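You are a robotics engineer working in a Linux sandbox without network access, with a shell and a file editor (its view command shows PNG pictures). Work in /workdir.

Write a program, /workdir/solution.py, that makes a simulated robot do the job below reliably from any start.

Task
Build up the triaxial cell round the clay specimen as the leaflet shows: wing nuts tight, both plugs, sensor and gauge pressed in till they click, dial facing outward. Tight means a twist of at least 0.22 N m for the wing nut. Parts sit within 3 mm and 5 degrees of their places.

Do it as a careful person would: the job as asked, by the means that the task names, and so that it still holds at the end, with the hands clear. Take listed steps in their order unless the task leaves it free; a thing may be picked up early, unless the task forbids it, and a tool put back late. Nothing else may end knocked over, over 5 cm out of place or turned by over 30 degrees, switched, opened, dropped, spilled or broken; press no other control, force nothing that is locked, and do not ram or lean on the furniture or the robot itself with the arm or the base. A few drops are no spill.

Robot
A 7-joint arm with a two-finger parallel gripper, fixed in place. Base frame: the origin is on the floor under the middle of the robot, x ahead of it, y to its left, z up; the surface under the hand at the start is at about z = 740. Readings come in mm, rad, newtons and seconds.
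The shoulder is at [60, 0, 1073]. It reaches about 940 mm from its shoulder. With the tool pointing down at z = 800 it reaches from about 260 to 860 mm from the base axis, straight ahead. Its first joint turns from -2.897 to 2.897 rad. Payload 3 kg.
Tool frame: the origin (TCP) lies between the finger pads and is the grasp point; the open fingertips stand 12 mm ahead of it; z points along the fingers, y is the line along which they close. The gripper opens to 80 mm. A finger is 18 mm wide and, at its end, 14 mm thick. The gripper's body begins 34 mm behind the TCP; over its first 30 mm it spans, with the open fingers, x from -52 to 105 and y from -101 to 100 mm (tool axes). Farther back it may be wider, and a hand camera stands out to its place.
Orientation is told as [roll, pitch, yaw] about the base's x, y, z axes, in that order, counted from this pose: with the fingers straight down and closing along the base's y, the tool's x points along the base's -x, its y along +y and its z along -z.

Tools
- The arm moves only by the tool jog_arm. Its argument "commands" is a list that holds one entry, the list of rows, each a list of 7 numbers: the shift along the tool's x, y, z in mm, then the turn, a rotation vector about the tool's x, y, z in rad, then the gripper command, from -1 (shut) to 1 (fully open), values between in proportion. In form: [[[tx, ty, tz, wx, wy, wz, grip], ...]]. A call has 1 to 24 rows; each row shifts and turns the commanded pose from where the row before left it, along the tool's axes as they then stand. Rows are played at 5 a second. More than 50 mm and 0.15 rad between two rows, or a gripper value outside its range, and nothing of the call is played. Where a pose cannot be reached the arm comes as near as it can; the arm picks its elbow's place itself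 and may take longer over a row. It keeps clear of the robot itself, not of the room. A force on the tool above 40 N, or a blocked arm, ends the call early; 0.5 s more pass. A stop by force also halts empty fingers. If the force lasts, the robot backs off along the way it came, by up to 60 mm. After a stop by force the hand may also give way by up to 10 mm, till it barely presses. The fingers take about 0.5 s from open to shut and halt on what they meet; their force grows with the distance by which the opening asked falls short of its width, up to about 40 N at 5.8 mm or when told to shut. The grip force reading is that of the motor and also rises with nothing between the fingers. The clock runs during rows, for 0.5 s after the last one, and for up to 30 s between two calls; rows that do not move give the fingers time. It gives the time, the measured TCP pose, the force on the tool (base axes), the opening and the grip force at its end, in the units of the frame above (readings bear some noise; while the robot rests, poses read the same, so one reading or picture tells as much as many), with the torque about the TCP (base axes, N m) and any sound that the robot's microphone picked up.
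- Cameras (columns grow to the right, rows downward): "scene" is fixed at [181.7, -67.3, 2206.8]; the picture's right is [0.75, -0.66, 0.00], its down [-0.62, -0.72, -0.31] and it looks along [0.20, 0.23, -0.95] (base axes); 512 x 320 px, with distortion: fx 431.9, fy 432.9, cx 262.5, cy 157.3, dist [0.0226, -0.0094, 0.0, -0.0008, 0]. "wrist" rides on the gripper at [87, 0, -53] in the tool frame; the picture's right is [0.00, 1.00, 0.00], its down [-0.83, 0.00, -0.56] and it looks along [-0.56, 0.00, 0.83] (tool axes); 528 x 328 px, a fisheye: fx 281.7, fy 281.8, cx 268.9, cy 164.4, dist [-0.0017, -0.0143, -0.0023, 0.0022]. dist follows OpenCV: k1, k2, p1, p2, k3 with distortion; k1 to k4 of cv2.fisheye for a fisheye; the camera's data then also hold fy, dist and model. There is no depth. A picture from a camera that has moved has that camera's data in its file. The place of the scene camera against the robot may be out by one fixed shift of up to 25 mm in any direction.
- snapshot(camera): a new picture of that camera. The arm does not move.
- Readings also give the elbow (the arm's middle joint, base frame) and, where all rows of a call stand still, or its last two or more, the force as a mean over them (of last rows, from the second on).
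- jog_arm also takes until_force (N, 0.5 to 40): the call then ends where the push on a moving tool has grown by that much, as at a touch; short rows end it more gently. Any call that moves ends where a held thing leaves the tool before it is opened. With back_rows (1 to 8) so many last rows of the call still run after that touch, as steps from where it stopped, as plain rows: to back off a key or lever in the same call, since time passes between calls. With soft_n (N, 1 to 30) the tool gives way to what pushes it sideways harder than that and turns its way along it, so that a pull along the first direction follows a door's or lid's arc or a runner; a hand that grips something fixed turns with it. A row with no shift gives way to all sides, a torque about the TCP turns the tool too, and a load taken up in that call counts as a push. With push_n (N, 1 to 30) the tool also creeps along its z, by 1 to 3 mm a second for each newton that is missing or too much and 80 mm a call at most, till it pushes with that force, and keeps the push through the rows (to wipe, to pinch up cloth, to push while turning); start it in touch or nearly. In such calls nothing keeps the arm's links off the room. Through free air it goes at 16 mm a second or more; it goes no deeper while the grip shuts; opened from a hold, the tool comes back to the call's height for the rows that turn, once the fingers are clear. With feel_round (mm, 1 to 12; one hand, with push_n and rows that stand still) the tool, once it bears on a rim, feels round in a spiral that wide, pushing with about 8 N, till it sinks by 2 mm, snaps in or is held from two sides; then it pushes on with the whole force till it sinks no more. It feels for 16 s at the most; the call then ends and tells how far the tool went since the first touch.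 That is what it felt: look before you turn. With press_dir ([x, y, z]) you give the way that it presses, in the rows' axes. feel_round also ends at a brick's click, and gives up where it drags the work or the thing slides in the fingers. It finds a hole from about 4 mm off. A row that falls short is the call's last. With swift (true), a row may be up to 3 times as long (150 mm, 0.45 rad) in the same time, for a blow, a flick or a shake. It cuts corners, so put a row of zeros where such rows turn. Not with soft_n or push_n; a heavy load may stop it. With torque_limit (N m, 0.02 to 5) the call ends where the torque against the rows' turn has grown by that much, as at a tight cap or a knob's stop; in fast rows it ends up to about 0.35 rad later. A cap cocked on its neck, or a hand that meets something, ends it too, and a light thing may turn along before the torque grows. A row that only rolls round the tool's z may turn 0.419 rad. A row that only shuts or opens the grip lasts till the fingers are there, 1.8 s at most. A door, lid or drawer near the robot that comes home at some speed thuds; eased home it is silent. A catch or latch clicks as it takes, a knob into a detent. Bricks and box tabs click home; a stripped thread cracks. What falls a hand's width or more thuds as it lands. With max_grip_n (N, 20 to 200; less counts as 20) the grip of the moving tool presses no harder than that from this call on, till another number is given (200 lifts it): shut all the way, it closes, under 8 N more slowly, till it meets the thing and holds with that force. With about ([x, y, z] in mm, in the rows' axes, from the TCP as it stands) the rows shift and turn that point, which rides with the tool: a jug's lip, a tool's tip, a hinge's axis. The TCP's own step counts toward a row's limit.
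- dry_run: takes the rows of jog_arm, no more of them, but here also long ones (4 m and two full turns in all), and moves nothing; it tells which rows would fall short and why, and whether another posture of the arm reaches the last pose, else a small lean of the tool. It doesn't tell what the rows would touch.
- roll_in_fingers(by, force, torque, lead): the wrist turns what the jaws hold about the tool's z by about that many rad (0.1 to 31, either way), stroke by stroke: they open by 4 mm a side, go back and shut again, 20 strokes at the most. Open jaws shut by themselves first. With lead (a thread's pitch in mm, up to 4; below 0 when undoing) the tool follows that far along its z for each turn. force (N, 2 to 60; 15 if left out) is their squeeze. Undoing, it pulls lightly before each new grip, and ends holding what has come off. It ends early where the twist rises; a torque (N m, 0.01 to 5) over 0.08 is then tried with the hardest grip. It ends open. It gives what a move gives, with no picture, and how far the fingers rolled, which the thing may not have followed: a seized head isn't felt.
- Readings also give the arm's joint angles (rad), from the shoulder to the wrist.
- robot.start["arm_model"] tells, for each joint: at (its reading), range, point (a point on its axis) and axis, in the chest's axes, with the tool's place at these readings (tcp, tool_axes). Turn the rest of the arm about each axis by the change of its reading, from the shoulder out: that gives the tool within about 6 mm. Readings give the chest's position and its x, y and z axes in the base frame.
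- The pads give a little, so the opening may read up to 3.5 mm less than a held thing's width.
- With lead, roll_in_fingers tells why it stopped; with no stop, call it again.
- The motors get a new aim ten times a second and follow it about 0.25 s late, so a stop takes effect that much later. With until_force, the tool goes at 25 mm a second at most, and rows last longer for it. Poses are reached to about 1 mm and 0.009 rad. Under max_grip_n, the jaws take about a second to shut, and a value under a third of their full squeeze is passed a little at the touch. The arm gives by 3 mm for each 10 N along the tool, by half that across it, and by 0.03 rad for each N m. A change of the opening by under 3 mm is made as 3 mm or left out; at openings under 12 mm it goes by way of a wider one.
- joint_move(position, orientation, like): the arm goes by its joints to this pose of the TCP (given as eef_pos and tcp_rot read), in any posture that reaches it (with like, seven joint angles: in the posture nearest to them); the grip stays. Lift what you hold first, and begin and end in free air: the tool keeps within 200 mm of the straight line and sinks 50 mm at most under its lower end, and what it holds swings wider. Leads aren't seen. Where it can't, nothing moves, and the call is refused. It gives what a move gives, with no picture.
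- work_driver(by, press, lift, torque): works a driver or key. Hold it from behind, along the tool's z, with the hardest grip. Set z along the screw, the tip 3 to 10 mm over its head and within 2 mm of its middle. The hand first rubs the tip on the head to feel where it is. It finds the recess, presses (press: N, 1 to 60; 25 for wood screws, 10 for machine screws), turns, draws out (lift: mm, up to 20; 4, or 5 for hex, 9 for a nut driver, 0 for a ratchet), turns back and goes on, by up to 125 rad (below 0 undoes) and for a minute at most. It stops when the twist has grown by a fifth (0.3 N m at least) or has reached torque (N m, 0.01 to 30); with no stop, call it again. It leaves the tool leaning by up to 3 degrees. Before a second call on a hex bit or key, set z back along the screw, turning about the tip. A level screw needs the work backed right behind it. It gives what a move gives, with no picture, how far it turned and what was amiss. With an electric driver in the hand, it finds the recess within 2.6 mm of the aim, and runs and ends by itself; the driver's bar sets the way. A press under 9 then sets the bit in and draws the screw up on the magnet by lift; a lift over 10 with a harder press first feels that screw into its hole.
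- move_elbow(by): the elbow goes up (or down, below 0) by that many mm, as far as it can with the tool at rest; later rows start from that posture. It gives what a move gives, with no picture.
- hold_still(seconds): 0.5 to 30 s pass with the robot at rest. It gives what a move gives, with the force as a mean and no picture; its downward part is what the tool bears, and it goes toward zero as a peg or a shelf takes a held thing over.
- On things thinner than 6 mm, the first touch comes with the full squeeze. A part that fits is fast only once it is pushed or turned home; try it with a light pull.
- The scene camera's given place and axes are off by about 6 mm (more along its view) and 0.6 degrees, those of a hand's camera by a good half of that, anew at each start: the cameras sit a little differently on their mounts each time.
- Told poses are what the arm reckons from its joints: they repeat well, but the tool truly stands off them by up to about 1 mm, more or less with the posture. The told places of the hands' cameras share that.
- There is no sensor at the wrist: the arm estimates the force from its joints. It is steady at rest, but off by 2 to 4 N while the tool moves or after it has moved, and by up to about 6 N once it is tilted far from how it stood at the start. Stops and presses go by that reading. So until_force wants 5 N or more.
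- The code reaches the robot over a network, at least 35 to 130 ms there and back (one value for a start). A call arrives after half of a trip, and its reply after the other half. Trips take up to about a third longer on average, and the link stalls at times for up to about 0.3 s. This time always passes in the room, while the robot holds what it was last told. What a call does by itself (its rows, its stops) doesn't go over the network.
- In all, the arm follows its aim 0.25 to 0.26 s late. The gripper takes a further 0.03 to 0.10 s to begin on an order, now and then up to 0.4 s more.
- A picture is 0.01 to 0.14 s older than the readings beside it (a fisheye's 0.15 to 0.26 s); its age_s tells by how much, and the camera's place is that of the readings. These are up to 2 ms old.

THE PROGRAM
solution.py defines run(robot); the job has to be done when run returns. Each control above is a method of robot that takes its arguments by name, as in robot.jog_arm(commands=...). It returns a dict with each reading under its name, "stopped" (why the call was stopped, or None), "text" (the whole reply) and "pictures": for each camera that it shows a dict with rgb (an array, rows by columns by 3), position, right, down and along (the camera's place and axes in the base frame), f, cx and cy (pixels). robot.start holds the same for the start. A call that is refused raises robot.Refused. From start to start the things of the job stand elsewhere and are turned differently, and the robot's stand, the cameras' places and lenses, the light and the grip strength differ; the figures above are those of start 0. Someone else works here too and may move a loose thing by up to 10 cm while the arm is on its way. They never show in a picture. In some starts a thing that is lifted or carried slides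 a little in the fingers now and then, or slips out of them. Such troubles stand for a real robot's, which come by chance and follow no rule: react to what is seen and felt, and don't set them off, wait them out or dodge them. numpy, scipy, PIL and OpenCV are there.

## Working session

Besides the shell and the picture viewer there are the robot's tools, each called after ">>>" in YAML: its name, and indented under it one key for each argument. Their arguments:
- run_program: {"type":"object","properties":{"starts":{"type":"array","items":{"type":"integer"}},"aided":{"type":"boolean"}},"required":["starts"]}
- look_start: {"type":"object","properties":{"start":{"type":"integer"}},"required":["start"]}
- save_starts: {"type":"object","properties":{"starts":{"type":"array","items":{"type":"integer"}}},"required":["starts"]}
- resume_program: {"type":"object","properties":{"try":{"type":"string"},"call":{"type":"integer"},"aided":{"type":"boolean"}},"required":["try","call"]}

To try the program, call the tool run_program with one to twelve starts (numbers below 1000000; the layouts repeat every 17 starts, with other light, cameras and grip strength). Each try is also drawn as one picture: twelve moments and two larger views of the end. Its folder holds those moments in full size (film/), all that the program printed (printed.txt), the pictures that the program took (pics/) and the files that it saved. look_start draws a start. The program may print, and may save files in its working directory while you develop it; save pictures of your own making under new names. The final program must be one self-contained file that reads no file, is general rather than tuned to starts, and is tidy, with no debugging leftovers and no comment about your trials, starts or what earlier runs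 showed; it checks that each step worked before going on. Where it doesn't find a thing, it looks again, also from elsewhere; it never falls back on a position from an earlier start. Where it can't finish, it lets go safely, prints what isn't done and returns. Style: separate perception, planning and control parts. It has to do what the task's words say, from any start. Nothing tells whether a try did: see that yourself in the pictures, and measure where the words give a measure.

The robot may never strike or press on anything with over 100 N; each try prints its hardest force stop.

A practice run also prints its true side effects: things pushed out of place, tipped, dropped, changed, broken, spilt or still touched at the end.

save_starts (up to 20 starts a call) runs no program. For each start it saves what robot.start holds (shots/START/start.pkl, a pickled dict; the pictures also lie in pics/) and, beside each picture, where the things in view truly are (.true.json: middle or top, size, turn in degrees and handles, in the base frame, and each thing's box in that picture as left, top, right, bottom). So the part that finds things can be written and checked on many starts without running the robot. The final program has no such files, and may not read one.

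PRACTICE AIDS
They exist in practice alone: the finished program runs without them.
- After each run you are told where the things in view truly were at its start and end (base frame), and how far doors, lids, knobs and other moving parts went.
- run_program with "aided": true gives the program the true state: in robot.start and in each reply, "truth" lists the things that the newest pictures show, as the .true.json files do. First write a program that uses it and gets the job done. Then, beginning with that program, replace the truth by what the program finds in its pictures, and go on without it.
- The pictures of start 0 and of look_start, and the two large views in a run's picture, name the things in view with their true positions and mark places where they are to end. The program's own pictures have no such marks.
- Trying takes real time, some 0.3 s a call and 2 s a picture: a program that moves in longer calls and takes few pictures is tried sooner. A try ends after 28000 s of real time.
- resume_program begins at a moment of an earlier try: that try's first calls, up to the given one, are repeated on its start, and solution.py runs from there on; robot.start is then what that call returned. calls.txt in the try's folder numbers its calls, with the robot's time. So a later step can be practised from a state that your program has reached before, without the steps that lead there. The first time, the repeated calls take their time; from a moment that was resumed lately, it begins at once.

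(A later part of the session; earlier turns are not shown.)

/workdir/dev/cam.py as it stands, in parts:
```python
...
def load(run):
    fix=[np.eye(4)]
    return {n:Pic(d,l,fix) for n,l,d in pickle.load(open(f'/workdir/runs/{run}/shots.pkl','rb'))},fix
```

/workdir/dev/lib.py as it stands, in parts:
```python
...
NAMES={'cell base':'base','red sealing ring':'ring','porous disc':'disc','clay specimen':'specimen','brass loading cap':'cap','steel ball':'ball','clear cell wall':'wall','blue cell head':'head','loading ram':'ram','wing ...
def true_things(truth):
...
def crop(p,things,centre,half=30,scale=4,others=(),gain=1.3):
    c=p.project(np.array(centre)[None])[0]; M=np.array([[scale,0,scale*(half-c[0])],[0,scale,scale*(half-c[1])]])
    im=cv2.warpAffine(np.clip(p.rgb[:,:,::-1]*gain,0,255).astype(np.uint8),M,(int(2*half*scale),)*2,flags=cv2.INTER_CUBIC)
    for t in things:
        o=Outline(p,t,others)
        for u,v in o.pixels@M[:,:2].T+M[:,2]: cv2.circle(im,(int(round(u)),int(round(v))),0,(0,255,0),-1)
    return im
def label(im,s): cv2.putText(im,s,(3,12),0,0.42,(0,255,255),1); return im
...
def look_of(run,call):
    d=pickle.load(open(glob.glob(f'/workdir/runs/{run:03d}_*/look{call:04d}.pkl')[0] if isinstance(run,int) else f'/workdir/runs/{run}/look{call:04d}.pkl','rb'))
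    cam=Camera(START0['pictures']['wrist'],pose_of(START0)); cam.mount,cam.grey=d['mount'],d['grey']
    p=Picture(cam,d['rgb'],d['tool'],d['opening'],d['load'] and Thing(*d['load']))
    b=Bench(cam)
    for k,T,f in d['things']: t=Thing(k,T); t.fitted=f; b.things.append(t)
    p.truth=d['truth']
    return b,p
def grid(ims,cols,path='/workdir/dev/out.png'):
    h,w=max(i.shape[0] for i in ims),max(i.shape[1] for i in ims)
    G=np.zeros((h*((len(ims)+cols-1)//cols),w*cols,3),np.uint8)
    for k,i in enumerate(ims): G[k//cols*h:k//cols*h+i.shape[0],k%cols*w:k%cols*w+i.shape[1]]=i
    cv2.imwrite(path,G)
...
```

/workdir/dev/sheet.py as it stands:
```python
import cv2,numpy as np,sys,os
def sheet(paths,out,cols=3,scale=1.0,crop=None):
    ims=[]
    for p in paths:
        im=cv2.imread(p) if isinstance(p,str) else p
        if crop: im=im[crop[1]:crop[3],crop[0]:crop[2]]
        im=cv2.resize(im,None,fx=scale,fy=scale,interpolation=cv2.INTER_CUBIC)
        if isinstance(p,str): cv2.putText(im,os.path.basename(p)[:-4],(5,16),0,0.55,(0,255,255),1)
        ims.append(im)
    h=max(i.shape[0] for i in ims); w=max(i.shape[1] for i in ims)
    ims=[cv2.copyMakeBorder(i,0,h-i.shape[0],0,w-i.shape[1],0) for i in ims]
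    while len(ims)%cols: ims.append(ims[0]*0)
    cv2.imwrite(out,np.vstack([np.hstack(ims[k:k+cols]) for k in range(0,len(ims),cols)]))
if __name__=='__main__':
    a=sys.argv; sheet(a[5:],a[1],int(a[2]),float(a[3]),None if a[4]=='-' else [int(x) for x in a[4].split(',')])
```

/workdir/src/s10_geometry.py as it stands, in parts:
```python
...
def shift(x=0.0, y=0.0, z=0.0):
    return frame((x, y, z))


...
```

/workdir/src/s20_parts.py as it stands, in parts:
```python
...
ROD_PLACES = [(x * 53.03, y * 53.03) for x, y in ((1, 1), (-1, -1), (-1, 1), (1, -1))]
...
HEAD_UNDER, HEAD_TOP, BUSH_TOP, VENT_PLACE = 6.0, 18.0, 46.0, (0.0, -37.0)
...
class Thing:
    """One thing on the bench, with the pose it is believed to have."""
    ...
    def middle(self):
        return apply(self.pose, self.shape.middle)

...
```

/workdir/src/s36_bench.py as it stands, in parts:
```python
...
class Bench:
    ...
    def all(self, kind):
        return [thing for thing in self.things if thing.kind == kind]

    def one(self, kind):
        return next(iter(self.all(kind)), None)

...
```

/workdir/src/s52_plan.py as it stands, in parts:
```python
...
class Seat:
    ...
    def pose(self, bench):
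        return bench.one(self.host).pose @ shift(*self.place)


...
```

```bash
cd /workdir && cat src/s62_scout.py src/s64_fitter.py src/s66_job.py
```

```text
# ============================================================================
# Control, 2: travelling over the bench and looking at it
# ============================================================================

class Scout:
    """Takes the hand from place to place, takes pictures and keeps the belief about the bench up to date."""

    def __init__(self, robot):
        self.arm, self.kinematics = Arm(robot), Kinematics(robot.start)
        self.bench = Bench(Camera(robot.start["pictures"]["wrist"], self.arm.pose))
        self.held, self.grasp = None, np.eye(4)

    def space(self, without=None):
        """The room round the hand. It keeps higher than anything that is not found yet or that someone may move."""
        things = [thing for thing in self.bench.things if thing not in (self.held, without)]
        loose = [thing.kind for thing in things if not thing.fitted and thing.kind not in FURNISHINGS]
        headroom = max([80.0] + [float(np.ptp(SHAPES[kind].skin[:, 2])) for kind in loose + self.bench.missing()])
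        return Space(self.kinematics, things, headroom)

    def carried(self):
        load = [apply(inverse(self.grasp), self.held.shape.skin)] if self.held else []
        return np.vstack([finger_points(self.arm.width)] + load)

    def travel(self, goal):
        """Goes to the goal by a way that the arm says it can follow, if need be from an easier posture."""
        space = self.space()
        for fresh in (False, True):
            if fresh:
                self.ease(space, goal)
            for route in routes(space, self.arm.joints, self.arm.aim, goal, self.carried()):
                if self.arm.can_follow(route):
                    return self.arm.move(*route)
        raise Unreachable("there is no way there")

    def hover(self, tool):
        """Goes to the travelling height over a pose, in a posture that leaves the arm room on its way down to it."""
        space = self.space()
        over = raised(tool, space.cruise_lack([tool], self.carried())[0])
        self.travel(over)
        (now, room), (best, _) = self.kinematics.solve([tool], self.arm.joints, 12, 0.0), self.kinematics.reach([tool])
        if room[0] < 0 or space.arm_lack(now)[0] > max(-10, space.arm_lack(best)[0] + 3):
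            high = raised(over, 60)
            self.arm.follow([high])
            self.arm.take_posture(high, self.kinematics.solve([high], best)[0][0])
            self.arm.move(over)

    def ease(self, space, goal):
        """Goes high over the bench and takes up the posture there that suits the goal."""
        azimuth = self.kinematics.azimuth(self.arm.aim[:3, 3])
        place = self.kinematics.around(azimuth, 480, TABLE_Z + 500)
        self.arm.follow([raised(self.arm.aim, space.cruise_lack([self.arm.aim], self.carried())[0])])
        self.arm.follow([raised(self.arm.aim, place[2] - self.arm.aim[2, 3] - 150), frame(place, self.arm.aim[:3, :3])])
        if self.arm.pose[2, 3] < place[2] - 60:
            raise Trouble("the arm cannot rise")
        high = frame(place) @ turn_z(azimuth - self.kinematics.azimuth(goal[:3, 3])) @ frame(axes=goal[:3, :3])
        self.arm.take_posture(high, self.kinematics.reach([high])[0][0])

    def look(self):
        self.arm.rest()
        rgb = self.arm.robot.snapshot(camera="wrist")["pictures"]["wrist"]["rgb"]
        load = Thing(self.held.kind, self.arm.pose @ inverse(self.grasp)) if self.held else None
        return Picture(self.bench.camera, rgb, self.arm.pose, self.arm.width, load)

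    def look_from(self, views):
        """Pictures from those of the views that the arm can get to."""
        pictures = []
        for view in views:
            with contextlib.suppress(Unreachable):
                self.travel(view)
                pictures.append(self.look())
        return pictures

    def look_at(self, spots, side=0.0):
        space = self.space()
        views = [close_view(space, stop, side) for stop in tour(spots, self.arm.aim[:3, 3])]
        return self.look_from([view for view in views if view is not None])

    def survey(self):
        """Calibrates the camera and finds all things: first from high up, then from close by."""
        bench, kinematics = self.bench, self.kinematics
        pictures = self.look_from(ring_of_views(kinematics, np.radians(range(90, 9, -20)), 380, -0.2))
        fingers = pictures[-1:]
        for opening in (50, 22):
            self.arm.set_fingers(opening)
            fingers.append(self.look())
        self.arm.set_fingers(80)
        bench.calibrate_by_fingers(fingers)
        pictures += self.look_from(ring_of_views(kinematics, np.radians(range(-10, -71, -20)), 380, -0.2))
        bench.find(["base"], pictures, kinematics.shoulder, 850)
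        middle = kinematics.azimuth(bench.one("base").middle) if bench.things else 0.0
        sweep = np.radians(range(-53, 60, 15) if bench.things else range(-90, 91, 15))
        pictures += self.look_from(ring_of_views(kinematics, middle + sweep, 590, 0.0))
        bench.things.clear()
        bench.find(["base"], pictures, kinematics.shoulder, 850)
        if not bench.things:
            raise Trouble("the cell's base is nowhere to be seen")
        bench.calibrate_by_base(fingers, pictures)
        centre = bench.one("base").pose[:3, 3]
        bench.find(bench.missing(), pictures, centre, 700)
        small = [thing for thing in bench.things if thing.kind not in FURNISHINGS]
        spots = [np.r_[thing.middle[:2], TABLE_Z] for thing in small]
        pictures += self.look_at(spots)
        bench.calibrate_by_all(fingers, pictures)
        bench.things = [thing for thing in bench.things if thing.kind in FURNISHINGS]
        bench.find(bench.missing(), pictures, centre, 700)
        bench.footprint = [Thing(thing.kind, thing.pose) for thing in bench.things]

    def seek(self, kind):
        """Looks for a missing thing: round the place where it was last seen, and then all over the bench."""
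        bench, known = self.bench, len(self.bench.things)
        self.arm.set_fingers(80)
        grid = np.mgrid[-60:1000:130, -1000:1000:130, TABLE_Z:TABLE_Z + 1].reshape(3, -1).T
        rounds = [(grid[outside(bench.footprint, grid) < 70], self.kinematics.shoulder, 950)]
        if kind in bench.last_seen:
            last = np.r_[bench.last_seen[kind][:2], TABLE_Z]
            rounds.insert(0, (last + 75 * circle(4), last, 190))
        for spots, centre, reach in rounds:
            bench.find([kind], self.look_at([spot for spot in spots if 240 < self.kinematics.radius(spot) < 950]), centre, reach)
            if len(bench.things) > known:
                return bench.things[-1]
        raise Trouble(f"the {kind} is nowhere to be seen")
# ============================================================================
# Control, 3: taking a part and putting it somewhere
# ============================================================================

PITCH, RUN_DOWN = 1.25, 6.0
PROBES = np.vstack([np.zeros(3), circle(6), 1.9 * circle(12)])


class Fitter(Scout):
    """Carries out transfers. Each end of one is looked at first, and each step is checked by feel."""

    def rise(self):
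        """Goes straight up to the travelling height."""
        self.arm.follow([raised(self.arm.aim, self.space().cruise_lack([self.arm.aim], self.carried())[0])], pace=20)

    def lower(self, tool, beyond=0.0, force=5.0):
        """Goes straight down to the pose, or a little beyond it, till something is met. Gives the height that is left."""
        left = self.arm.aim[2, 3] - tool[2, 3]
        if left < 25 or not self.arm.feel(raised(tool, 14), 8.0, 5.0):
            self.arm.feel(raised(tool, -beyond), force, 2.0)
        return self.arm.pose[2, 3] - tool[2, 3]

    def line_up(self, tool, height):
        """Stands the hand so high over the pose. It comes there from above, so that small corrections are not lost."""
        if self.arm.aim[2, 3] - tool[2, 3] < height + 4:
            self.arm.move(raised(self.arm.aim, tool[2, 3] + height + 4 - self.arm.aim[2, 3]))
        self.arm.move(raised(tool, self.arm.aim[2, 3] - tool[2, 3] - 2), raised(tool, height), pace=25)

    def clear_height(self, tool, least):
        """How high over the pose the hand and its load are clear of everything near them."""
        return max(least, self.space().lack([tool], np.vstack([HAND_POINTS, self.carried()]), 7)[0] + 8)

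    def reach_for(self, part, hold, expected, opening):
        """Puts the fingers round the part, if a close look shows it where it is expected. Tells whether it does."""
        arm, pictures = self.arm, []
        arm.set_fingers(80)
        self.hover(expected @ hold.pose)
        for nearer in (0, 4):
            pictures.append(self.look())
            if not self.bench.confirm(part, pictures):
                self.bench.lose(part)
                return False
            part.pose = respun(part, expected)
            tool = part.pose @ hold.pose
            distance, angle = gap(expected @ hold.pose, tool)
            if distance > 4 or angle > 0.12:
                return False
            self.line_up(tool, self.clear_height(tool, 30) - nearer)
        arm.set_fingers(opening)
        if self.lower(tool) > 2.5:
            raise Trouble(f"something is in the way of the fingers at the {part.kind}")
        if arm.reading["stopped"]:
            arm.follow([raised(arm.aim, 1.2)])
        return True

    def pick(self, part, transfer):
        """Takes the part and lifts it. Tells whether it was there to be taken."""
        arm, hold = self.arm, transfer.hold
        if not self.reach_for(part, hold, transfer.start, transfer.start_opening):
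            return False
        if not hold.takes(arm.set_fingers(HELD_FROM_INSIDE.get(part.kind, 0.0), GENTLE.get(part.kind, 200.0))):
            arm.set_fingers(transfer.start_opening)
            raise Trouble(f"the fingers did not get the {part.kind}")
        self.held, self.grasp = part, centred(inverse(part.pose) @ arm.pose, hold.pose)
        self.rise()
        return True

    def look_at_load(self):
        """Takes a picture, and corrects the grasp where the part has moved between the pads."""
        picture = self.look()
        if not 4 < self.arm.width < 68:
            raise Slipped("the part slipped out of the fingers")
        self.grasp = inverse(fit_load(picture).pose) @ picture.tool
        return picture

    def place(self, transfer):
        """Brings the held part to the transfer's stand and lets go of it there."""
        stand, part, change, pictures = transfer.stand, self.held, LEVEL, []
        self.hover(transfer.end @ self.grasp)
        for nearer in (0, 4):
            pictures.append(self.look_at_load())
            if stand.host:
                before = stand.host.pose
                if not self.bench.confirm(stand.host, pictures):
                    raise Trouble(f"the {stand.host.kind} is not where it was")
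                change = stand.host.pose @ inverse(before) @ change
            tool = change @ transfer.end @ self.grasp
            self.line_up(tool, self.clear_height(tool, 20) - nearer)
        getattr(self, "put_" + stand.way)(tool)
        part.pose = change @ respun(Thing(part.kind, stand.pose), transfer.end)
        if stand.way == "screw":
            part.pose = self.arm.pose @ inverse(self.grasp)
        part.racked = stand.host is not None and stand.host.kind == "rack"
        self.let_go(transfer.end_opening)

    def let_go(self, opening):
        inside = self.held.kind in HELD_FROM_INSIDE
        self.held = None
        self.arm.set_fingers(opening if inside else max(opening, self.arm.width + 5))
        self.rise()

    def put_set(self, tool):
        if abs(self.lower(tool, 5)) > 3.5:
            raise Trouble(f"the {self.held.kind} does not come to rest at its height")
        if self.held.kind == "ring":
            self.arm.follow([raised(self.arm.aim, 1.2)])

    def put_drop(self, tool):
        if self.lower(tool) > 3:
            raise Trouble(f"something is in the way of the {self.held.kind}")

    def feel_round(self, reach=4.0, push=10.0):
        down = self.arm.aim[:3, :3].T @ -UP
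        self.arm.jog([LEVEL] * 3, push_n=push, feel_round=reach, press_dir=down.tolist())

    def probe(self, tool, rim, step, force):
        """Touches down on the pose, and then round it, till the part sinks under the rim. Gives the height that is left."""
        for offset in step * PROBES:
            trial = shift(*offset) @ tool
            if offset.any():
                self.line_up(trial, self.arm.pose[2, 3] - tool[2, 3] + 1.5)
            left = self.lower(trial, 5, force)
            if left < rim:
                return left
        raise Trouble(f"the {self.held.kind} does not go in")

    def put_slide(self, tool):
        """Lowers the part into or over its host."""
        if self.probe(tool, 2.5, 1.3, 12.0 if self.held.kind in ("head", "wall") else 6.0) < -3.5:
            raise Trouble(f"the {self.held.kind} does not come to rest at its height")

    def put_press(self, tool):
        self.probe(tool, 6.5, 1.0, 6.0)
        self.arm.heard = ""
        self.arm.feel(raised(self.arm.aim, -14), 32.0, 1.5)
        if "click" not in self.arm.heard:
            raise Trouble(f"the {self.held.kind} did not click")

    def put_screw(self, tool):
        """Feels the height of the rod's end, finds where the nut sinks onto it, and runs the nut most of the way down."""
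        rim = 0.0
        for side in (-3, 3, 0):
            self.line_up(tool @ shift(y=side), 5)
            rim = max(rim, self.lower(tool @ shift(y=side), 4)) if side else rim
        self.probe(tool, rim - 1.0, 1.3, 5.0)
        floor = self.arm.pose[2, 3] - RUN_DOWN
        for _ in range(4):
            left = self.arm.pose[2, 3] - floor
            if left > 0.4 and self.roll(min(20.0, 2 * math.pi * left / PITCH), 0.12):
                raise Trouble("the nut binds on its rod")

    def roll(self, angle, torque):
        """Screws on what is between the fingers, and ends with them open. Tells whether the twist rose to the torque."""
        text = self.arm.call("roll_in_fingers", by=angle, lead=PITCH, force=30, torque=torque)["text"]
        self.arm.aim, self.arm.opening = self.arm.pose, self.arm.width
        return "rose to the torque" in text

    def tighten(self, nut, torque):
        """Turns a fitted nut till it takes this torque. Gives the height by which the hand followed it down."""
        for _ in range(4):
            hold, pose, opening = Planner(self.space(nut), self.bench, nut).upright_hold()
            if self.reach_for(nut, hold, pose, opening):
                break
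        else:
            raise Trouble("the fingers cannot get at a nut")
        height, grasp = self.arm.pose[2, 3], inverse(nut.pose) @ self.arm.pose
        if not any(self.roll(12, torque) for _ in range(6)):
            raise Trouble("a nut does not get tight")
        nut.pose = self.arm.pose @ inverse(grasp)
        self.arm.set_fingers(max(self.arm.width, 40))
        self.rise()
        return height - nut.pose[2, 3] - grasp[2, 3]


def centred(measured, meant):
    """The grasp as measured, but for what the closing fingers set right: they draw the part to their middle."""
    error = inverse(meant) @ measured
    return meant @ frame(error[:3, 3] * (1, 0, 1)) @ turn(turn_vector(error) * (0, 1, 0))
# ============================================================================
# Control, 4: the job
# ============================================================================

class Job(Fitter):
    def __init__(self, robot):
        super().__init__(robot)
        self.seats = leaflet_seats()

    def fit(self, seat):
        for _ in range(8):
            part = self.bench.loose(seat.kind) or self.seek(seat.kind)
            goal = goal_of(seat, self.bench)
            transfer = Planner(self.space(part), self.bench, part).first_transfer(goal)
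            if transfer is None:
                raise Trouble(f"there is no way to take the {part.kind}")
            try:
                if not self.pick(part, transfer):
                    continue
                self.place(transfer)
            except Slipped:
                part.pose, self.held = frame(self.arm.pose[:3, 3]), None
                self.bench.lose(part)
                continue
            if transfer.stand is goal:
                part.fitted, seat.part = True, part
                if seat.way != "screw":
                    part.pose = seat.pose(self.bench)
                return
            part.merit += 1
        raise Trouble(f"the {seat.name} could not be fitted")

    def run(self):
        if not self.bench.things:
            self.survey()
        for seat in self.seats:
            if not seat.part:
                self.fit(seat)
            if seat.name == "wing nut 4" and not self.seats[-5].part and not CFG.get("tight"):
                self.tighten_all()

    def tighten_all(self):
        for torque in (0.15, 0.35, 0.35):
            for seat in self.seats:
                if seat.kind == "nut":
                    self.tighten(seat.part, torque)


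def run(robot):
    Job(robot).run()
```

```bash
cd /workdir && cat dev/hook.py dev/lib.py dev/build.py dev/lg.sh dev/show.py; cat dev/cfg.json; ls runs | tail -20; du -sh runs; df -h /workdir | tail -1
```

```text
# ---- development only: logging and checkpoints
import pickle,json,os,time,traceback
np.set_printoptions(precision=1,suppress=True,linewidth=200)
CFG=json.load(open('/workdir/dev/cfg.json'))
NAMES={'cell base':'base','red sealing ring':'ring','porous disc':'disc','clay specimen':'specimen','brass loading cap':'cap','steel ball':'ball','clear cell wall':'wall','blue cell head':'head','loading ram':'ram','wing nut':'nut','yellow vent plug':'vent plug','blue pressure sensor':'sensor','pressure gauge':'gauge','red blanking plug':'red plug','ball holder':'holder','ribbed parts board':'tray'}
LOG=open('log.txt','w'); STATE=dict(calls=0,truth=[],pics=0,job=None)
def log(*a): print(f"[{STATE['calls']}]",*a,file=LOG,flush=True)
class Spy:
    def __init__(s,r): s.r=r; s.start=r.start; s.Refused=r.Refused
    def __getattr__(s,n):
        def f(**k):
            STATE['calls']+=1; r=getattr(s.r,n)(**k)
            if n=='snapshot': STATE['truth']=r.get('truth',[]); STATE['pics']+=1
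            elif n!='dry_run':
                extra=[l for l in r['text'].split('\n') if l and not l.startswith(('time_s','eef','tcp_','force','moment','width','gripper_f','joint','elbow','chest','mean f','mean m','stops so far'))]
                extra=[e.split('; the commanded pose')[0].replace('the force on the tool changed by as much as was asked','touch')[:200].replace('stopped: the twist at the wrist rose to the torque asked for','TORQUE').replace('fingers rolled: ','') for e in extra]
                if extra and not (len(extra)==1 and extra[0].endswith('touch') and k.get('until_force',0)<9) or len(k)>1 and 'max_grip_n' not in k and 'until_force' not in k: log('  ',n[:4],*[f'{a}={b}' for a,b in k.items() if a not in('lead','force','commands','press_dir','position','orientation','like')],np.array(r['eef_pos']),'F',r['force'],*(('M',r['moment'][2],'yaw',r['tcp_rot'][2]) if n[:4]=='roll' or 'torque_limit' in k else ()),'w',r['width'],extra)
            return r
        return f
def err(t):
    c=[x for x in STATE['truth'] if NAMES.get(x['name'])==t.kind]
    if not c: return ''
    x=min(c,key=lambda x:np.linalg.norm(x['centre']-t.middle)); return f"TB {x['centre']-t.middle} t{x['tilt']} y{x['yaw']:.0f}"
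def wrap_method(cls,name,before=None,after=None):
    old=getattr(cls,name)
    def new(s,*a,**k):
        if before: before(s,*a,**k)
        try: r=old(s,*a,**k)
        except Trouble as e:
            if not hasattr(e,'said'): e.said=1; log('TROUBLE',name,e); print('trouble:',name,e)
            raise
        if after: after(s,r,*a,**k)
        return r
    setattr(cls,name,new)
tl=lambda T:round(math.degrees(math.acos(max(-1,min(1,-T[2,2])))))
def _c0(s,t,p,*a): STATE['was']=t.pose
wrap_method(Bench,'confirm',_c0,lambda s,r,t,p,*a:log('confirm',t.kind,r,round(s.noted,2),'moved',t.pose[:3,3]-STATE['was'][:3,3],round(gap(t.pose,STATE['was'])[1],3),err(t)))
wrap_method(Fitter,'pick',lambda s,p,t:log('PICK',p.kind,p.middle,'cost',round(t.cost),'tilt',tl(t.start@t.hold.pose),tl(t.end@t.hold.pose),'->',t.stand.way,t.stand.host and t.stand.host.kind,'w',t.hold.width,t.hold.exact,t.start_opening),lambda s,r,p,t:log('picked',r,s.arm.width))
wrap_method(Fitter,'place')
wrap_method(Fitter,'lower',None,lambda s,r,*a,**k:log('L',round(r,1),(s.arm.pose-a[0])[:2,3]))
wrap_method(Scout,'seek',lambda s,k:(log('SEEK',k),print('seek',k)),lambda s,r,k:log('found',r.middle,r.merit,err(r)))
def _look(s,p):
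    if CFG.get('save'): pickle.dump(dict(rgb=p.rgb,tool=p.tool,opening=p.opening,load=p.load and (p.load.kind,p.load.pose),things=[(t.kind,t.pose,t.fitted) for t in s.bench.things if t is not s.held],truth=STATE['truth'],mount=s.bench.camera.mount,grey=s.bench.camera.grey),open(f"look{STATE['calls']:04d}.pkl",'wb'))
wrap_method(Scout,'look',None,_look)
_fit_load=fit_load
def fit_load(p):
    n=p.load; f=_fit_load(p); d=inverse(p.tool)@f.pose@inverse(n.pose)@p.tool
    log('in hand',f.kind,*(() if f is n else ('SLID',round(f.merit,2),d[:3,3],round(math.degrees(turn_vector(d)[1]),1),'nominal',err(n),'fit')),err(f)); return f
def checkpoint(s,name):
    b=s.bench; idx=lambda t:None if t is None else b.things.index(t)
    d=dict(things=[{k:v for k,v in vars(t).items() if k!='shape'} for t in b.things],foot=[(t.kind,t.pose) for t in b.footprint],cam=vars(b.camera),seats=[idx(x.part) for x in s.seats],aim=s.arm.aim,opening=s.arm.opening,kin=vars(s.kinematics),last=b.last_seen)
    pickle.dump(d,open(f"cp{STATE['calls']}.pkl",'wb')); log('CHECKPOINT',name,'t',s.arm.reading['time_s'],'cpu',round(time.process_time()))
wrap_method(Scout,'survey',None,lambda s,r:(log('survey missing',s.bench.missing(),' '.join(f'{t.kind[:4]}{t.merit:.2f}' for t in s.bench.things)),checkpoint(s,'survey')))
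wrap_method(Job,'fit',None,lambda s,r,seat:checkpoint(s,seat.name))
wrap_method(Fitter,'tighten',None,lambda s,r,n,t:log('TIGHT',t,round(r,1),'foot',round(n.pose[2,3]-740,1)))
wrap_method(Job,'tighten_all',None,lambda s,r:checkpoint(s,'tight'))
def restore(robot,path):
    d=pickle.load(open(path,'rb')); st=pickle.load(open('/workdir/shots/0/start.pkl','rb'))
    real=robot.start; robot.start=st; job=Job(robot); robot.start=real
    job.arm.reading=robot.hold_still(seconds=0.5); job.arm.aim,job.arm.opening=d['aim'],d['opening']
    b=job.bench; vars(b.camera).update(d['cam']); vars(job.kinematics).update(d['kin']); b.last_seen=d['last']
    for x in d['things']: t=Thing(x['kind'],x['pose']); vars(t).update(x); b.things.append(t)
    b.footprint=[Thing(*x) for x in d['foot']]
    for seat,k in zip(job.seats,d['seats']): seat.part=None if k is None else b.things[k]
    STATE['calls']=int(os.path.basename(path)[2:-4])+1
    return job
def run(robot):
    robot=Spy(robot)
    job=restore(robot,'/workdir/runs/'+CFG['resume']) if CFG.get('resume') else Job(robot)
    if CFG.get('only'): job.seats=[s for s in job.seats if s.kind in CFG['only'] or s.part]
    try: experiment(job) if 'experiment' in globals() else job.run()
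    except Exception as e: print(repr(e) if isinstance(e,Trouble) else traceback.format_exc()[-500:])
    print('calls',STATE['calls'],'pics',STATE['pics'],'cpu',round(time.process_time()),'t',job.arm.reading['time_s'])
import glob,pickle,sys,time,os
for f in sorted(glob.glob('/workdir/src/s*.py')): exec(compile(open(f).read(),f,'exec'))
sys.path.insert(0,'/workdir/dev')
from sheet import sheet
np.set_printoptions(precision=2,suppress=True,linewidth=170)
def survey_of(n):
    shots,truth,start=pickle.load(open(glob.glob(f'/workdir/runs/*_start{n}/survey.pkl')[0],'rb'))
    cam=Camera(start['pictures']['wrist'],pose_of(start))
    return cam,{k:Picture(cam,d['rgb'],pose_of(l),l['width']) for k,l,d in shots},truth,start
NAMES={'cell base':'base','red sealing ring':'ring','porous disc':'disc','clay specimen':'specimen','brass loading cap':'cap','steel ball':'ball','clear cell wall':'wall','blue cell head':'head','loading ram':'ram','wing nut':'nut','yellow vent plug':'vent plug','blue pressure sensor':'sensor','pressure gauge':'gauge','red blanking plug':'red plug','ball holder':'holder','ribbed parts board':'tray'}
def true_things(truth):
    out=[]
    for t in truth:
        k=NAMES.get(t['name'])
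        if k is None: continue
        c=np.array(t['centre']); y=math.radians(t['yaw']); sh=SHAPES[k]
        if t['tilt']>45: R=turn_z(y if k in('nut','gauge') else y-math.pi/2)@turn_x(math.pi/2)
        else: R=turn_z(y)
        T=frame(c)@R@frame(-sh.middle)
        if any(o.kind==k and np.linalg.norm(o.middle-c)<5 for o in out): continue
        out.append(Thing(k,T))
    return out
STARTS=[n for n in range(51,68) if n!=64]
def crop(p,things,centre,half=30,scale=4,others=(),gain=1.3):
    c=p.project(np.array(centre)[None])[0]; M=np.array([[scale,0,scale*(half-c[0])],[0,scale,scale*(half-c[1])]])
    im=cv2.warpAffine(np.clip(p.rgb[:,:,::-1]*gain,0,255).astype(np.uint8),M,(int(2*half*scale),)*2,flags=cv2.INTER_CUBIC)
    for t in things:
        o=Outline(p,t,others)
        for u,v in o.pixels@M[:,:2].T+M[:,2]: cv2.circle(im,(int(round(u)),int(round(v))),0,(0,255,0),-1)
    return im
def label(im,s): cv2.putText(im,s,(3,12),0,0.42,(0,255,255),1); return im
def tour_of(n):
    d=pickle.load(open(sorted(glob.glob(f'/workdir/runs/*_start{n}/tour.pkl'))[-1],'rb'))
    cam=Camera(d['start']['pictures']['wrist'],pose_of(d['start'])); cam.mount,cam.grey=d['mount'],d['grey']
    b=Bench(cam); b.things=[Thing(*x) for x in d['things']]
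    return b,[Picture(cam,*x) for x in d['pictures']],[Picture(cam,*x) for x in d['fingers']],d['start']
def truth_of(n):
    if n==64:
        L=[('cell base',397,402,837,-46),('red sealing ring',159,434,759,0),('porous disc',33,480,760,0),('porous disc',74,538,760,0),('clay specimen',645,231,778,0),('brass loading cap',215,289,750,0),('steel ball',327,153,747,0),('clear cell wall',272,554,812,0),('blue cell head',175,784,763,-82),('loading ram',486,299,778,0),('wing nut',609,279,749,-92),('wing nut',453,90,749,-3),('wing nut',527,107,749,-14),('wing nut',609,-49,749,-88),('yellow vent plug',361,119,748,-42),('blue pressure sensor',563,36,751,164),('pressure gauge',725,66,751,5)]
        return true_things([dict(name=a,centre=(x,y,z),yaw=w,tilt=90*any(k in a for k in('nut','plug','sensor','gauge'))) for a,x,y,z,w in L])
    return true_things(pickle.load(open(glob.glob(f'/workdir/runs/*_start{n}/survey.pkl')[0],'rb'))[1])
def miss(t,T):
    c=[o for o in T if o.kind==t.kind]
    if not c: return None
    o=min(c,key=lambda o:np.linalg.norm((o.middle-t.middle)[:2]))
    ang=gap(o.pose,t.pose)[1] if t.kind in('head','base') else angle_between(o.pose[:3,2],t.pose[:3,2])
    return np.linalg.norm((o.middle-t.middle)[:2]),math.degrees(ang)
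FAILS=[(51,'nut',821),(51,'red plug',657),(52,'nut',840),(52,'sensor',702),(53,'nut',423),(54,'gauge',733),(57,'nut',749),(58,'nut',708),(59,'nut',735),(60,'nut',567),(62,'nut',616),(62,'nut',511),(65,'nut',800),(65,'red plug',738),(65,'gauge',886),(65,'sensor',868),(66,'vent plug',659),(67,'nut',478)]
def scene(n,kind,r):
    b,P,F,start=tour_of(n); T=truth_of(n); kin=Kinematics(start)
    K=[Thing(*x) for x in pickle.load(open(f'/workdir/dev/found{n}.pkl','rb'))]
    if n in(62,66): K=[k for k in K if k.kind!='nut']+[t for t in T if t.kind=='nut']
    K=[k for k in K if k.kind!='ball']+[t for t in T if t.kind=='ball']
    b.things=K; b.footprint=[Thing(t.kind,t.pose) for t in K]
    for seat in leaflet_seats():
        part=[t for t in b.all(seat.kind) if not t.fitted][0]
        if part.kind==kind and abs(kin.radius(part.middle)-r)<2: return b,kin,part,seat
        part.pose=seat.pose(b); part.fitted=True
def describe(t,kin):
    a,b=t.start@t.hold.pose,t.end@t.hold.pose
    tl=lambda T:round(math.degrees(math.acos(-T[2,2])))
    w={'set':'T','slide':'R'}.get(t.stand.way) if t.stand.host is None or t.stand.host.kind=='rack' else 'G'
    return f"{w}{tl(a)}/{tl(b)}"+('n' if abs(t.start_opening-t.hold.width)<9 or abs(t.end_opening-t.hold.width)<9 else '')
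START0=pickle.load(open('/workdir/shots/0/start.pkl','rb'))
def look_of(run,call):
    d=pickle.load(open(glob.glob(f'/workdir/runs/{run:03d}_*/look{call:04d}.pkl')[0] if isinstance(run,int) else f'/workdir/runs/{run}/look{call:04d}.pkl','rb'))
    cam=Camera(START0['pictures']['wrist'],pose_of(START0)); cam.mount,cam.grey=d['mount'],d['grey']
    p=Picture(cam,d['rgb'],d['tool'],d['opening'],d['load'] and Thing(*d['load']))
    b=Bench(cam)
    for k,T,f in d['things']: t=Thing(k,T); t.fitted=f; b.things.append(t)
    p.truth=d['truth']
    return b,p
def grid(ims,cols,path='/workdir/dev/out.png'):
    h,w=max(i.shape[0] for i in ims),max(i.shape[1] for i in ims)
    G=np.zeros((h*((len(ims)+cols-1)//cols),w*cols,3),np.uint8)
    for k,i in enumerate(ims): G[k//cols*h:k//cols*h+i.shape[0],k%cols*w:k%cols*w+i.shape[1]]=i
    cv2.imwrite(path,G)
def job_of(path):
    d=pickle.load(open('/workdir/runs/'+path,'rb'))
    class R: start=START0
    job=Job(R); job.arm.aim=d['aim']
    b=job.bench; vars(b.camera).update(d['cam']); vars(job.kinematics).update(d['kin']); b.last_seen=d['last']
    for x in d['things']: t=Thing(x['kind'],x['pose']); vars(t).update(x); b.things.append(t)
    b.footprint=[Thing(*x) for x in d['foot']]
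    for seat,k in zip(job.seats,d['seats']): seat.part=None if k is None else b.things[k]
    return job
import glob,sys
parts=[open(f).read().strip('\n') for f in sorted(glob.glob('/workdir/src/s*.py'))]
parts+=[open(f).read().strip('\n') for f in sys.argv[1:]]
src='\n\n\n'.join(parts)+'\n'
compile(src,'solution.py','exec')
open('/workdir/solution.py','w').write(src)
# lg.sh run [from] [to] [start]: compact log (V=regex of lines to leave out)
f=$(ls -d /workdir/runs/$(printf %03d $1)_*${4:-}| head -1)/log.txt
awk -v a=${2:-0} -v b=${3:-99999} '{ if (match($0,/^\[[0-9]+\]/)) {n=substr($0,2,RLENGTH-2)+0} if (n>=a && n<=b) print }' $f | sed "s/  */ /g; s/\[ /[/g; s/'//g" | grep -v "${V:-zzzz}" | cut -c1-${W:-190} | awk '{ if ($2=="L") printf " | L%s %s%s", $3,$4,$5; else printf "\n%s", $0 } END {print ""}' | head -${N:-70}
exec(open('/workdir/dev/lib.py').read())
# show.py run call call ... : whole pictures
run=sys.argv[1]; run=int(run) if run.isdigit() else run
ims=[label(np.ascontiguousarray(look_of(run,int(c))[1].rgb[:,:,::-1]),c) for c in sys.argv[2:]]
grid(ims,2 if len(ims)>1 else 1)
{"resume":"032_start64/cp336.pkl","save":true}
025_start54
025_start55
025_start56
025_start57
025_start58
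025_start60
026_start61
026_start62
026_start63
026_start64
026_start65
026_start66
026_start67
027_start64
028_start64
029_start64
030_start64
031_start64
032_start64
033_start64
1.4G	runs
/dev/vda        252G  2.8G   79G   4% /
```

View /workdir/start0/pics/000_scene.png

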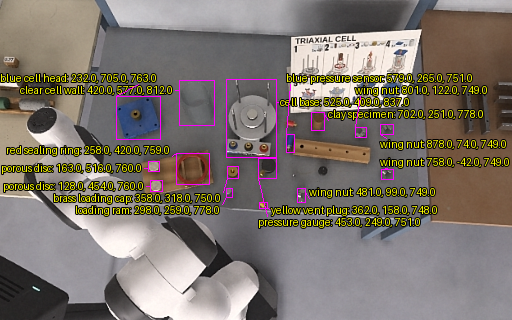

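```bash
cd /workdir && V="in hand\|L " N=60 bash dev/lg.sh 33 690 900; ls runs/033_start64 | head -30; cat runs/033_start64/printed.txt | tail -5
```

```text
[692] jog_ [200.6 429.5 849.1] F [0.4, 0.5, 0.7] w 80.0 [stops so far: 1, the hardest at 40 N]
[693] hold seconds=0.5 [200.6 429.8 849.2] F [0.4, 0.4, 0.6] w 80.0 [stops so far: 1, the hardest at 40 N]
[696] jog_ [329.9 429.9 951.8] F [0.2, -0.1, 0.4] w 80.0 [stops so far: 1, the hardest at 40 N]
[697] hold seconds=0.5 [329.8 429.9 951.7] F [0.1, -0.1, 0.4] w 80.0 [stops so far: 1, the hardest at 40 N]
[700] jog_ [329.5 560.2 892.8] F [0.8, -1.2, 0.9] w 80.0 [stops so far: 1, the hardest at 40 N]
[701] hold seconds=0.5 [329.6 560.1 893. ] F [0.9, -1.1, 0.9] w 80.0 [stops so far: 1, the hardest at 40 N]
[704] jog_ [329.7 689.8 850.1] F [-0.2, -0.4, -0.5] w 80.0 [stops so far: 1, the hardest at 40 N]
[705] hold seconds=0.5 [329.7 689.8 850.1] F [-0.2, -0.3, -0.6] w 80.0 [stops so far: 1, the hardest at 40 N]
[708] jog_ [298.3 722.2 850.3] F [0.1, -1.2, -0.7] w 80.0 [stops so far: 1, the hardest at 40 N]
[709] hold seconds=0.5 [297.6 721.8 850.5] F [-0.3, -0.7, -0.7] w 80.0 [stops so far: 1, the hardest at 40 N]
[712] jog_ [393. 683.5 850. ] F [0.1, -0.4, -0.5] w 80.0 [stops so far: 1, the hardest at 40 N]
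[713] hold seconds=0.5 [393. 683.5 850.2] F [0.1, -0.4, -0.5] w 80.0 [stops so far: 1, the hardest at 40 N]
[716] jog_ [441.3 657.9 849.8] F [0.4, -0.4, -0.5] w 80.0 [stops so far: 1, the hardest at 40 N]
[717] hold seconds=0.5 [441.3 657.9 850.1] F [0.4, -0.4, -0.5] w 80.0 [stops so far: 1, the hardest at 40 N]
[720] jog_ [460. 559.9 914.5] F [0.6, 0.2, -0.7] w 80.0 [stops so far: 1, the hardest at 40 N]
[721] hold seconds=0.5 [460. 560.1 914.4] F [0.7, 0.3, -0.6] w 80.0 [stops so far: 1, the hardest at 40 N]
[724] jog_ [460.2 430.2 951.2] F [0.4, -0.7, 0.1] w 80.0 [stops so far: 1, the hardest at 40 N]
[725] hold seconds=0.5 [460.1 430.3 951.3] F [0.4, -0.8, 0.0] w 80.0 [stops so far: 1, the hardest at 40 N]
[728] jog_ [460.2 301. 907. ] F [-0.3, -1.2, 0.9] w 80.0 [stops so far: 1, the hardest at 40 N]
[729] hold seconds=0.5 [460.2 301. 907.3] F [-0.3, -1.2, 0.9] w 80.0 [stops so far: 1, the hardest at 40 N]
[732] jog_ [590. 300.5 849.9] F [-0.2, -0.4, 1.3] w 80.0 [stops so far: 1, the hardest at 40 N]
[733] hold seconds=0.5 [589.9 300.5 849.9] F [-0.1, -0.4, 1.4] w 80.0 [stops so far: 1, the hardest at 40 N]
[736] jog_ [590.4 169.9 849.6] F [0.6, 1.2, 0.9] w 80.0 [stops so far: 1, the hardest at 40 N]
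[737] hold seconds=0.5 [590.4 170.2 849.7] F [0.6, 1.4, 0.9] w 80.0 [stops so far: 1, the hardest at 40 N]
[740] jog_ [590.3 40.6 849.8] F [-0.2, 1.2, -0.2] w 80.0 [stops so far: 1, the hardest at 40 N]
[741] hold seconds=0.5 [590.3 40.5 849.8] F [-0.2, 1.2, -0.1] w 80.0 [stops so far: 1, the hardest at 40 N]
[744] jog_ [590. -90.5 849.9] F [-0.2, 0.5, 0.5] w 80.0 [stops so far: 1, the hardest at 40 N]
[745] hold seconds=0.5 [590. -90. 849.7] F [-0.2, 0.5, 0.5] w 80.0 [stops so far: 1, the hardest at 40 N]
[748] jog_ [720.1 40.6 849.7] F [0.7, 0.1, -0.2] w 80.0 [stops so far: 1, the hardest at 40 N]
[749] hold seconds=0.5 [720. 40.1 849.7] F [0.7, 0.2, -0.4] w 80.0 [stops so far: 1, the hardest at 40 N]
[752] jog_ [719.8 170.5 849.5] F [1.2, 0.1, -0.2] w 80.0 [stops so far: 1, the hardest at 40 N]
[753] hold seconds=0.5 [719.8 170.1 849.6] F [1.1, 0.1, -0.2] w 80.0 [stops so far: 1, the hardest at 40 N]
[756] jog_ [719.5 300.5 850.1] F [1.0, -1.1, -0.9] w 80.0 [stops so far: 1, the hardest at 40 N]
[757] hold seconds=0.5 [720. 300.1 849.7] F [0.8, -1.1, -0.8] w 80.0 [stops so far: 1, the hardest at 40 N]
[760] jog_ [696.7 414.4 923.6] F [-0.3, 0.3, 0.6] w 80.0 [stops so far: 1, the hardest at 40 N]
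[761] hold seconds=0.5 [696.8 414.3 923.5] F [-0.3, 0.2, 0.7] w 80.0 [stops so far: 1, the hardest at 40 N]
[764] jog_ [590. 429.9 913.6] F [1.7, -0.1, -0.4] w 80.0 [stops so far: 1, the hardest at 40 N]
[765] hold seconds=0.5 [590. 429.9 913.5] F [1.7, -0.2, -0.3] w 80.0 [stops so far: 1, the hardest at 40 N]
[768] jog_ [581.8 552. 932.2] F [0.4, -0.3, -0.1] w 80.0 [stops so far: 1, the hardest at 40 N]
[769] hold seconds=0.5 [582. 551.8 932.3] F [0.4, -0.5, -0.1] w 80.0 [stops so far: 1, the hardest at 40 N]
[772] jog_ [523.1 602.9 898.7] F [0.0, -1.3, -0.2] w 80.0 [stops so far: 1, the hardest at 40 N]
[773] hold seconds=0.5 [523.3 602.8 898.8] F [0.0, -1.3, -0.2] w 80.0 [stops so far: 1, the hardest at 40 N]
[776] jog_ [639.2 491.2 933.7] F [0.7, 1.0, 0.6] w 80.0 [stops so far: 1, the hardest at 40 N]
[777] hold seconds=0.5 [639.1 491.2 933.7] F [0.6, 1.0, 0.6] w 80.0 [stops so far: 1, the hardest at 40 N]
[780] jog_ [727.1 363.4 884. ] F [1.0, 0.6, 0.3] w 80.0 [stops so far: 1, the hardest at 40 N]
[781] hold seconds=0.5 [727.1 363.6 884.3] F [1.0, 0.5, 0.3] w 80.0 [stops so far: 1, the hardest at 40 N]
[784] jog_ [770.5 269.5 855. ] F [0.5, 0.2, 0.4] w 80.0 [stops so far: 1, the hardest at 40 N]
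[785] hold seconds=0.5 [770.5 269.6 855. ] F [0.3, 0.2, 0.4] w 80.0 [stops so far: 1, the hardest at 40 N]
[788] jog_ [803. 159.9 850. ] F [0.6, -0.2, 0.6] w 80.0 [stops so far: 1, the hardest at 40 N]
[789] hold seconds=0.5 [802.9 160.1 849.9] F [0.6, -0.1, 0.6] w 80.0 [stops so far: 1, the hardest at 40 N]
[790] found [222.1 583.8 751.9] 0.34263360963147443 TB [-0.1 -0.8 0.1] t0 y-60
[790] PICK nut [222.1 583.8 751.9] cost 12 tilt 0 0 -> screw head w 19.0 True 30.0
[791] jog_ max_grip_n=200.0 [802.9 160.1 850. ] F [0.6, -0.3, 0.6] w 80.0 [stops so far: 1, the hardest at 40 N]
[793] jog_ [222.6 584.3 847.5] F [0.9, -0.5, -0.4] w 80.0 [stops so far: 1, the hardest at 40 N]
[794] hold seconds=0.5 [222.3 584.3 847.5] F [0.7, -0.6, -0.4] w 80.0 [stops so far: 1, the hardest at 40 N]
[795] confirm nut True 0.24 moved [-0.5 -0.2 0. ] 0.003 TB [0.4 -0.5 0.1] t0 y-60
[796] jog_ [222.2 583.5 784.5] F [1.1, -1.3, -0.1] w 80.0 [stops so far: 1, the hardest at 40 N]
[797] hold seconds=0.5 [222.3 583.4 784.7] F [1.1, -1.2, -0.3] w 80.0 [stops so far: 1, the hardest at 40 N]
[798] confirm nut True 0.4 moved [0.2 0.1 0. ] 0.003 TB [0.2 -0.6 0.1] t0 y-60
calls.txt
cp432.pkl
cp559.pkl
cp613.pkl
cp826.pkl
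film
film.png
log.txt
look0342.pkl
look0345.pkl
look0356.pkl
look0359.pkl
look0369.pkl
look0374.pkl
look0377.pkl
look0389.pkl
look0392.pkl
look0401.pkl
look0404.pkl
look0414.pkl
look0418.pkl
look0437.pkl
look0440.pkl
look0450.pkl
look0453.pkl
look0462.pkl
look0467.pkl
look0473.pkl
look0476.pkl
look0482.pkl
    self.things.remove(thing)
    ~~~~~~~~~~~~~~~~~~^^^^^^^
ValueError: list.remove(x): x not in list

calls 864 pics 93 cpu 131 t 1768.4
```

```bash
cd /workdir && V="stops so far.*N\]$" N=40 bash dev/lg.sh 33 826 900; ls runs/033_start64 | grep look | tail -12; cat dev/h2.py; sed -i "s/'stops so far'))\]/'stops so far')) and not l.startswith('stops so')]/" dev/hook.py; grep -n "stops so" runs/033_start64/calls.txt | head -2; python3 - <<'E'
import pickle
d=pickle.load(open('/workdir/runs/033_start64/look0830.pkl','rb')) if False else None
E
ls -la --time-style=full-iso runs/033_start64 | sed -n '4,6p;$p' | cut -c30-; ls -la --time-style=full-iso runs/033_start64/look0342.pkl runs/033_start64/film.png | cut -c30-
```

```text
[826] CHECKPOINT wing nut 4 t 1630.1 cpu 126
[831] confirm head True 0.24 moved [-0.4 0.4 0. ] 0.015 TB [0.8 -0.9 -0. ] t0 y-46
[831] confirm nut True 0.23 moved [74.7 -0.7 19.2] 2.857 TB [1.7 -0.7 0.9] t0 y149
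[836] confirm head True 0.26 moved [0.3 0.2 -0. ] 0.001 TB [0.5 -1. -0. ] t0 y-46
[836] confirm nut True 0.22 moved [75.2 -1.1 19. ] 0.305 TB [1.6 -0.7 1.1] t0 y149
[840] confirm head True 0.61 moved [0. -0.3 -0. ] 0.001 TB [0.5 -0.7 -0. ] t0 y-46
[840] confirm nut True 0.33 moved [75.1 -1.4 19. ] 0.306 TB [1.5 -0.6 1.1] t0 y149 | L0.1 [-0.-0.1]
[846] roll by=12 torque=0.15 [491.1 418.4 937.2] F [1.3, -0.4, -0.7] M 0.07 yaw 0.072 w 29.1 [stops so far: 1, the hardest at 40 N, 12.008, strokes: 5]
[847] roll by=12 torque=0.15 [490. 418.1 937.9] F [0.2, -0.6, -1.7] M -0.07 yaw 1.609 w 71.8 [stops so far: 1, the hardest at 40 N, 8.412, strokes: 5, TORQUE]
[849] TIGHT 0.15 1.4 foot 183.6
[854] confirm head True 0.27 moved [0.1 -0.6 -0. ] 0.005 TB [1.3 -0.1 1. ] t1 y-46
[854] confirm nut True 0.12 moved [-74.8 0.2 20. ] 2.528 TB [1.4 0.1 2.1] t0 y-10
[859] confirm head True 0.22 moved [-0.4 -0.7 0. ] 0.005 TB [1.7 0.6 1. ] t1 y-46
[859] confirm nut False 0.02 moved [-75.3 -0.3 20. ] 0.614 TB [1.8 1.2 2.1] t0 y-10
[864] confirm head True 0.22 moved [-0.1 0.2 0. ] 0.001 TB [1.8 0.4 1. ] t1 y-46
[864] confirm nut False 0.02 moved [-75. 0.4 20. ] 0.609 TB [1.8 1.2 2.1] t0 y-10
look0786.pkl
look0790.pkl
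look0795.pkl
look0798.pkl
look0808.pkl
look0812.pkl
look0831.pkl
look0836.pkl
look0840.pkl
look0854.pkl
look0859.pkl
look0864.pkl
exec(open('/workdir/dev/lib.py').read())
ims=[]
for f in sorted(glob.glob('/workdir/runs/033_*/look*.pkl')):
    c=int(f[-8:-4]); b,p=look_of(33,c); h=b.one('head')
    if np.linalg.norm(p.tool[:2,3]-h.middle[:2])>85 or 640<c<790: continue
    tr=[x for x in p.truth if NAMES.get(x['name'])=='head']
    if not tr: continue
    T=np.array(tr[0]['centre']); out=[]
    for sp in (ON_A_LEVEL,np.array([30,30,2,1e-5,1e-5,1.]),np.array([30,30,2,.01,.01,1.])):
        t=settle(Thing('head',h.pose),[p],b.besides(h),sp,reaches=(6,4,3,2,1.5,1.5)); e=Evidence(t,[p],b.besides(h))
        out.append(f'{inverse(p.tool)[:3,:3]@(T-t.middle)} {e.edges:.2f}')
    print(c,round(p.tool[2,3]),'%.2f'%e.seen,*out,np.degrees(turn_vector(t.pose))[:2])
    if len(ims)<6 and c%2==0:
        im=np.ascontiguousarray(p.rgb[:,:,::-1]); 
        for u,v in Outline(p,t,b.besides(h)).pixels: cv2.circle(im,(int(round(u)),int(round(v))),0,(0,255,0),-1)
        ims.append(label(im,str(c)))
grid(ims,2)
8115 1970-01-01 00:00:00.000000000 +0000 calls.txt
8827 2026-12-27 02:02:42.123873382 +0000 cp432.pkl
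8962 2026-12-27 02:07:23.950873194 +0000 cp559.pkl
1030 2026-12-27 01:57:47.676490272 +0000 solution.py
746 1970-01-01 00:00:00.000000000 +0000 runs/033_start64/film.png
100 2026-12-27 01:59:47.318893651 +0000 runs/033_start64/look0342.pkl
```

```bash
cd /workdir && ls -la --time-style=full-iso runs/02[456]_*/solution.py runs/02[456]_*/tour.pkl | awk '{print $7,$9}' | sed 's/\.[0-9]* / /' | paste - - ; for r in 025_start54 026_start61; do tail -1 runs/$r/calls.txt; done; ls -la --time-style=full-iso runs/033_start64/*.pkl | awk '{print $7,$9}' | sed 's/\.[0-9]* / /; s/runs.033_start64.//' | awk 'NR%9==5' | paste - - - - ; awk 'NR%60==0' runs/033_start64/calls.txt | cut -c1-80; nproc
```

```text
00:23:13 runs/024_start51/solution.py	00:25:10 runs/024_start51/tour.pkl
00:23:11 runs/024_start59/solution.py	00:25:02 runs/024_start59/tour.pkl
00:26:34 runs/025_start52/solution.py	00:29:59 runs/025_start52/tour.pkl
00:26:00 runs/025_start53/solution.py	00:29:52 runs/025_start53/tour.pkl
00:26:36 runs/025_start54/solution.py	00:30:13 runs/025_start54/tour.pkl
00:26:36 runs/025_start55/solution.py	00:30:08 runs/025_start55/tour.pkl
00:26:00 runs/025_start56/solution.py	00:29:47 runs/025_start56/tour.pkl
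00:25:59 runs/025_start57/solution.py	00:29:51 runs/025_start57/tour.pkl
00:25:58 runs/025_start58/solution.py	00:29:54 runs/025_start58/tour.pkl
00:26:36 runs/025_start60/solution.py	00:30:09 runs/025_start60/tour.pkl
00:30:51 runs/026_start61/solution.py	00:33:49 runs/026_start61/tour.pkl
00:30:36 runs/026_start62/solution.py	00:33:37 runs/026_start62/tour.pkl
00:30:36 runs/026_start63/solution.py	00:33:34 runs/026_start63/tour.pkl
00:30:36 runs/026_start64/solution.py	00:33:31 runs/026_start64/tour.pkl
00:30:53 runs/026_start65/solution.py	00:33:45 runs/026_start65/tour.pkl
00:30:36 runs/026_start66/solution.py	00:33:35 runs/026_start66/tour.pkl
00:30:53 runs/026_start67/solution.py	00:33:45 runs/026_start67/tour.pkl
127 149.9 s snapshot
127 147.5 s snapshot
01:59:47 look0342.pkl	02:00:55 look0401.pkl	02:03:26 look0467.pkl	02:04:45 look0527.pkl
02:07:47 look0584.pkl	02:10:29 look0642.pkl	02:10:47 look0678.pkl	02:11:04 look0714.pkl
02:11:22 look0750.pkl	02:11:40 look0786.pkl	02:17:39 look0854.pkl	
60 56.8 s dry_run
120 140.7 s hold_still
180 224.6 s jog_arm
240 304.5 s jog_arm
300 384.4 s hold_still
360 473.2 s jog_arm
420 573.6 s jog_arm
480 821.7 s jog_arm
540 917.5 s hold_still
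600 1117.4 s jog_arm
660 1307.0 s jog_arm
720 1357.4 s jog_arm
780 1412.9 s jog_arm
840 1643.8 s snapshot
2
```

```bash
cd /workdir && cat > dev/n1.py <<'E'
exec(open('/workdir/dev/lib.py').read())
ims=[]
for c in (831,836,840,854,859,864):
    b,p=look_of(33,c); h=b.one('head')
    n=min([t for t in b.all('nut')]+[Thing('nut',h.pose@shift(*ROD_PLACES[1],HEAD_TOP))],key=lambda t:np.linalg.norm(t.middle[:2]-p.tool[:2,3]))
    tr=min([x for x in p.truth if NAMES.get(x['name'])=='nut'],key=lambda x:np.linalg.norm(x['centre']-n.middle))
    T=true_things([tr])[0]
    print(c,p.tool[:3,3],tr['centre'],tr['yaw'],T.pose[2,3]-740)
    ims.append(label(crop(p,[T] if c%2 else [],T.middle,55,3),str(c)))
grid(ims,3)
E
python3 dev/n1.py
```

```text
831 [489.8 420.7 952.3] [490.0, 418.0, 938.0] 149.0 186.10000000000002
836 [487.6 419.5 951.7] [490.0, 418.0, 938.0] 149.0 186.10000000000002
840 [488.6 418.5 969.3] [490.0, 418.0, 938.0] 149.0 186.10000000000002
854 [338.4 420.6 950.6] [340.0, 420.0, 940.0] -10.0 188.10000000000002
859 [338.4 419.9 952. ] [340.0, 420.0, 940.0] -10.0 188.10000000000002
864 [338.6 419.  952. ] [340.0, 420.0, 940.0] -10.0 188.10000000000002
```

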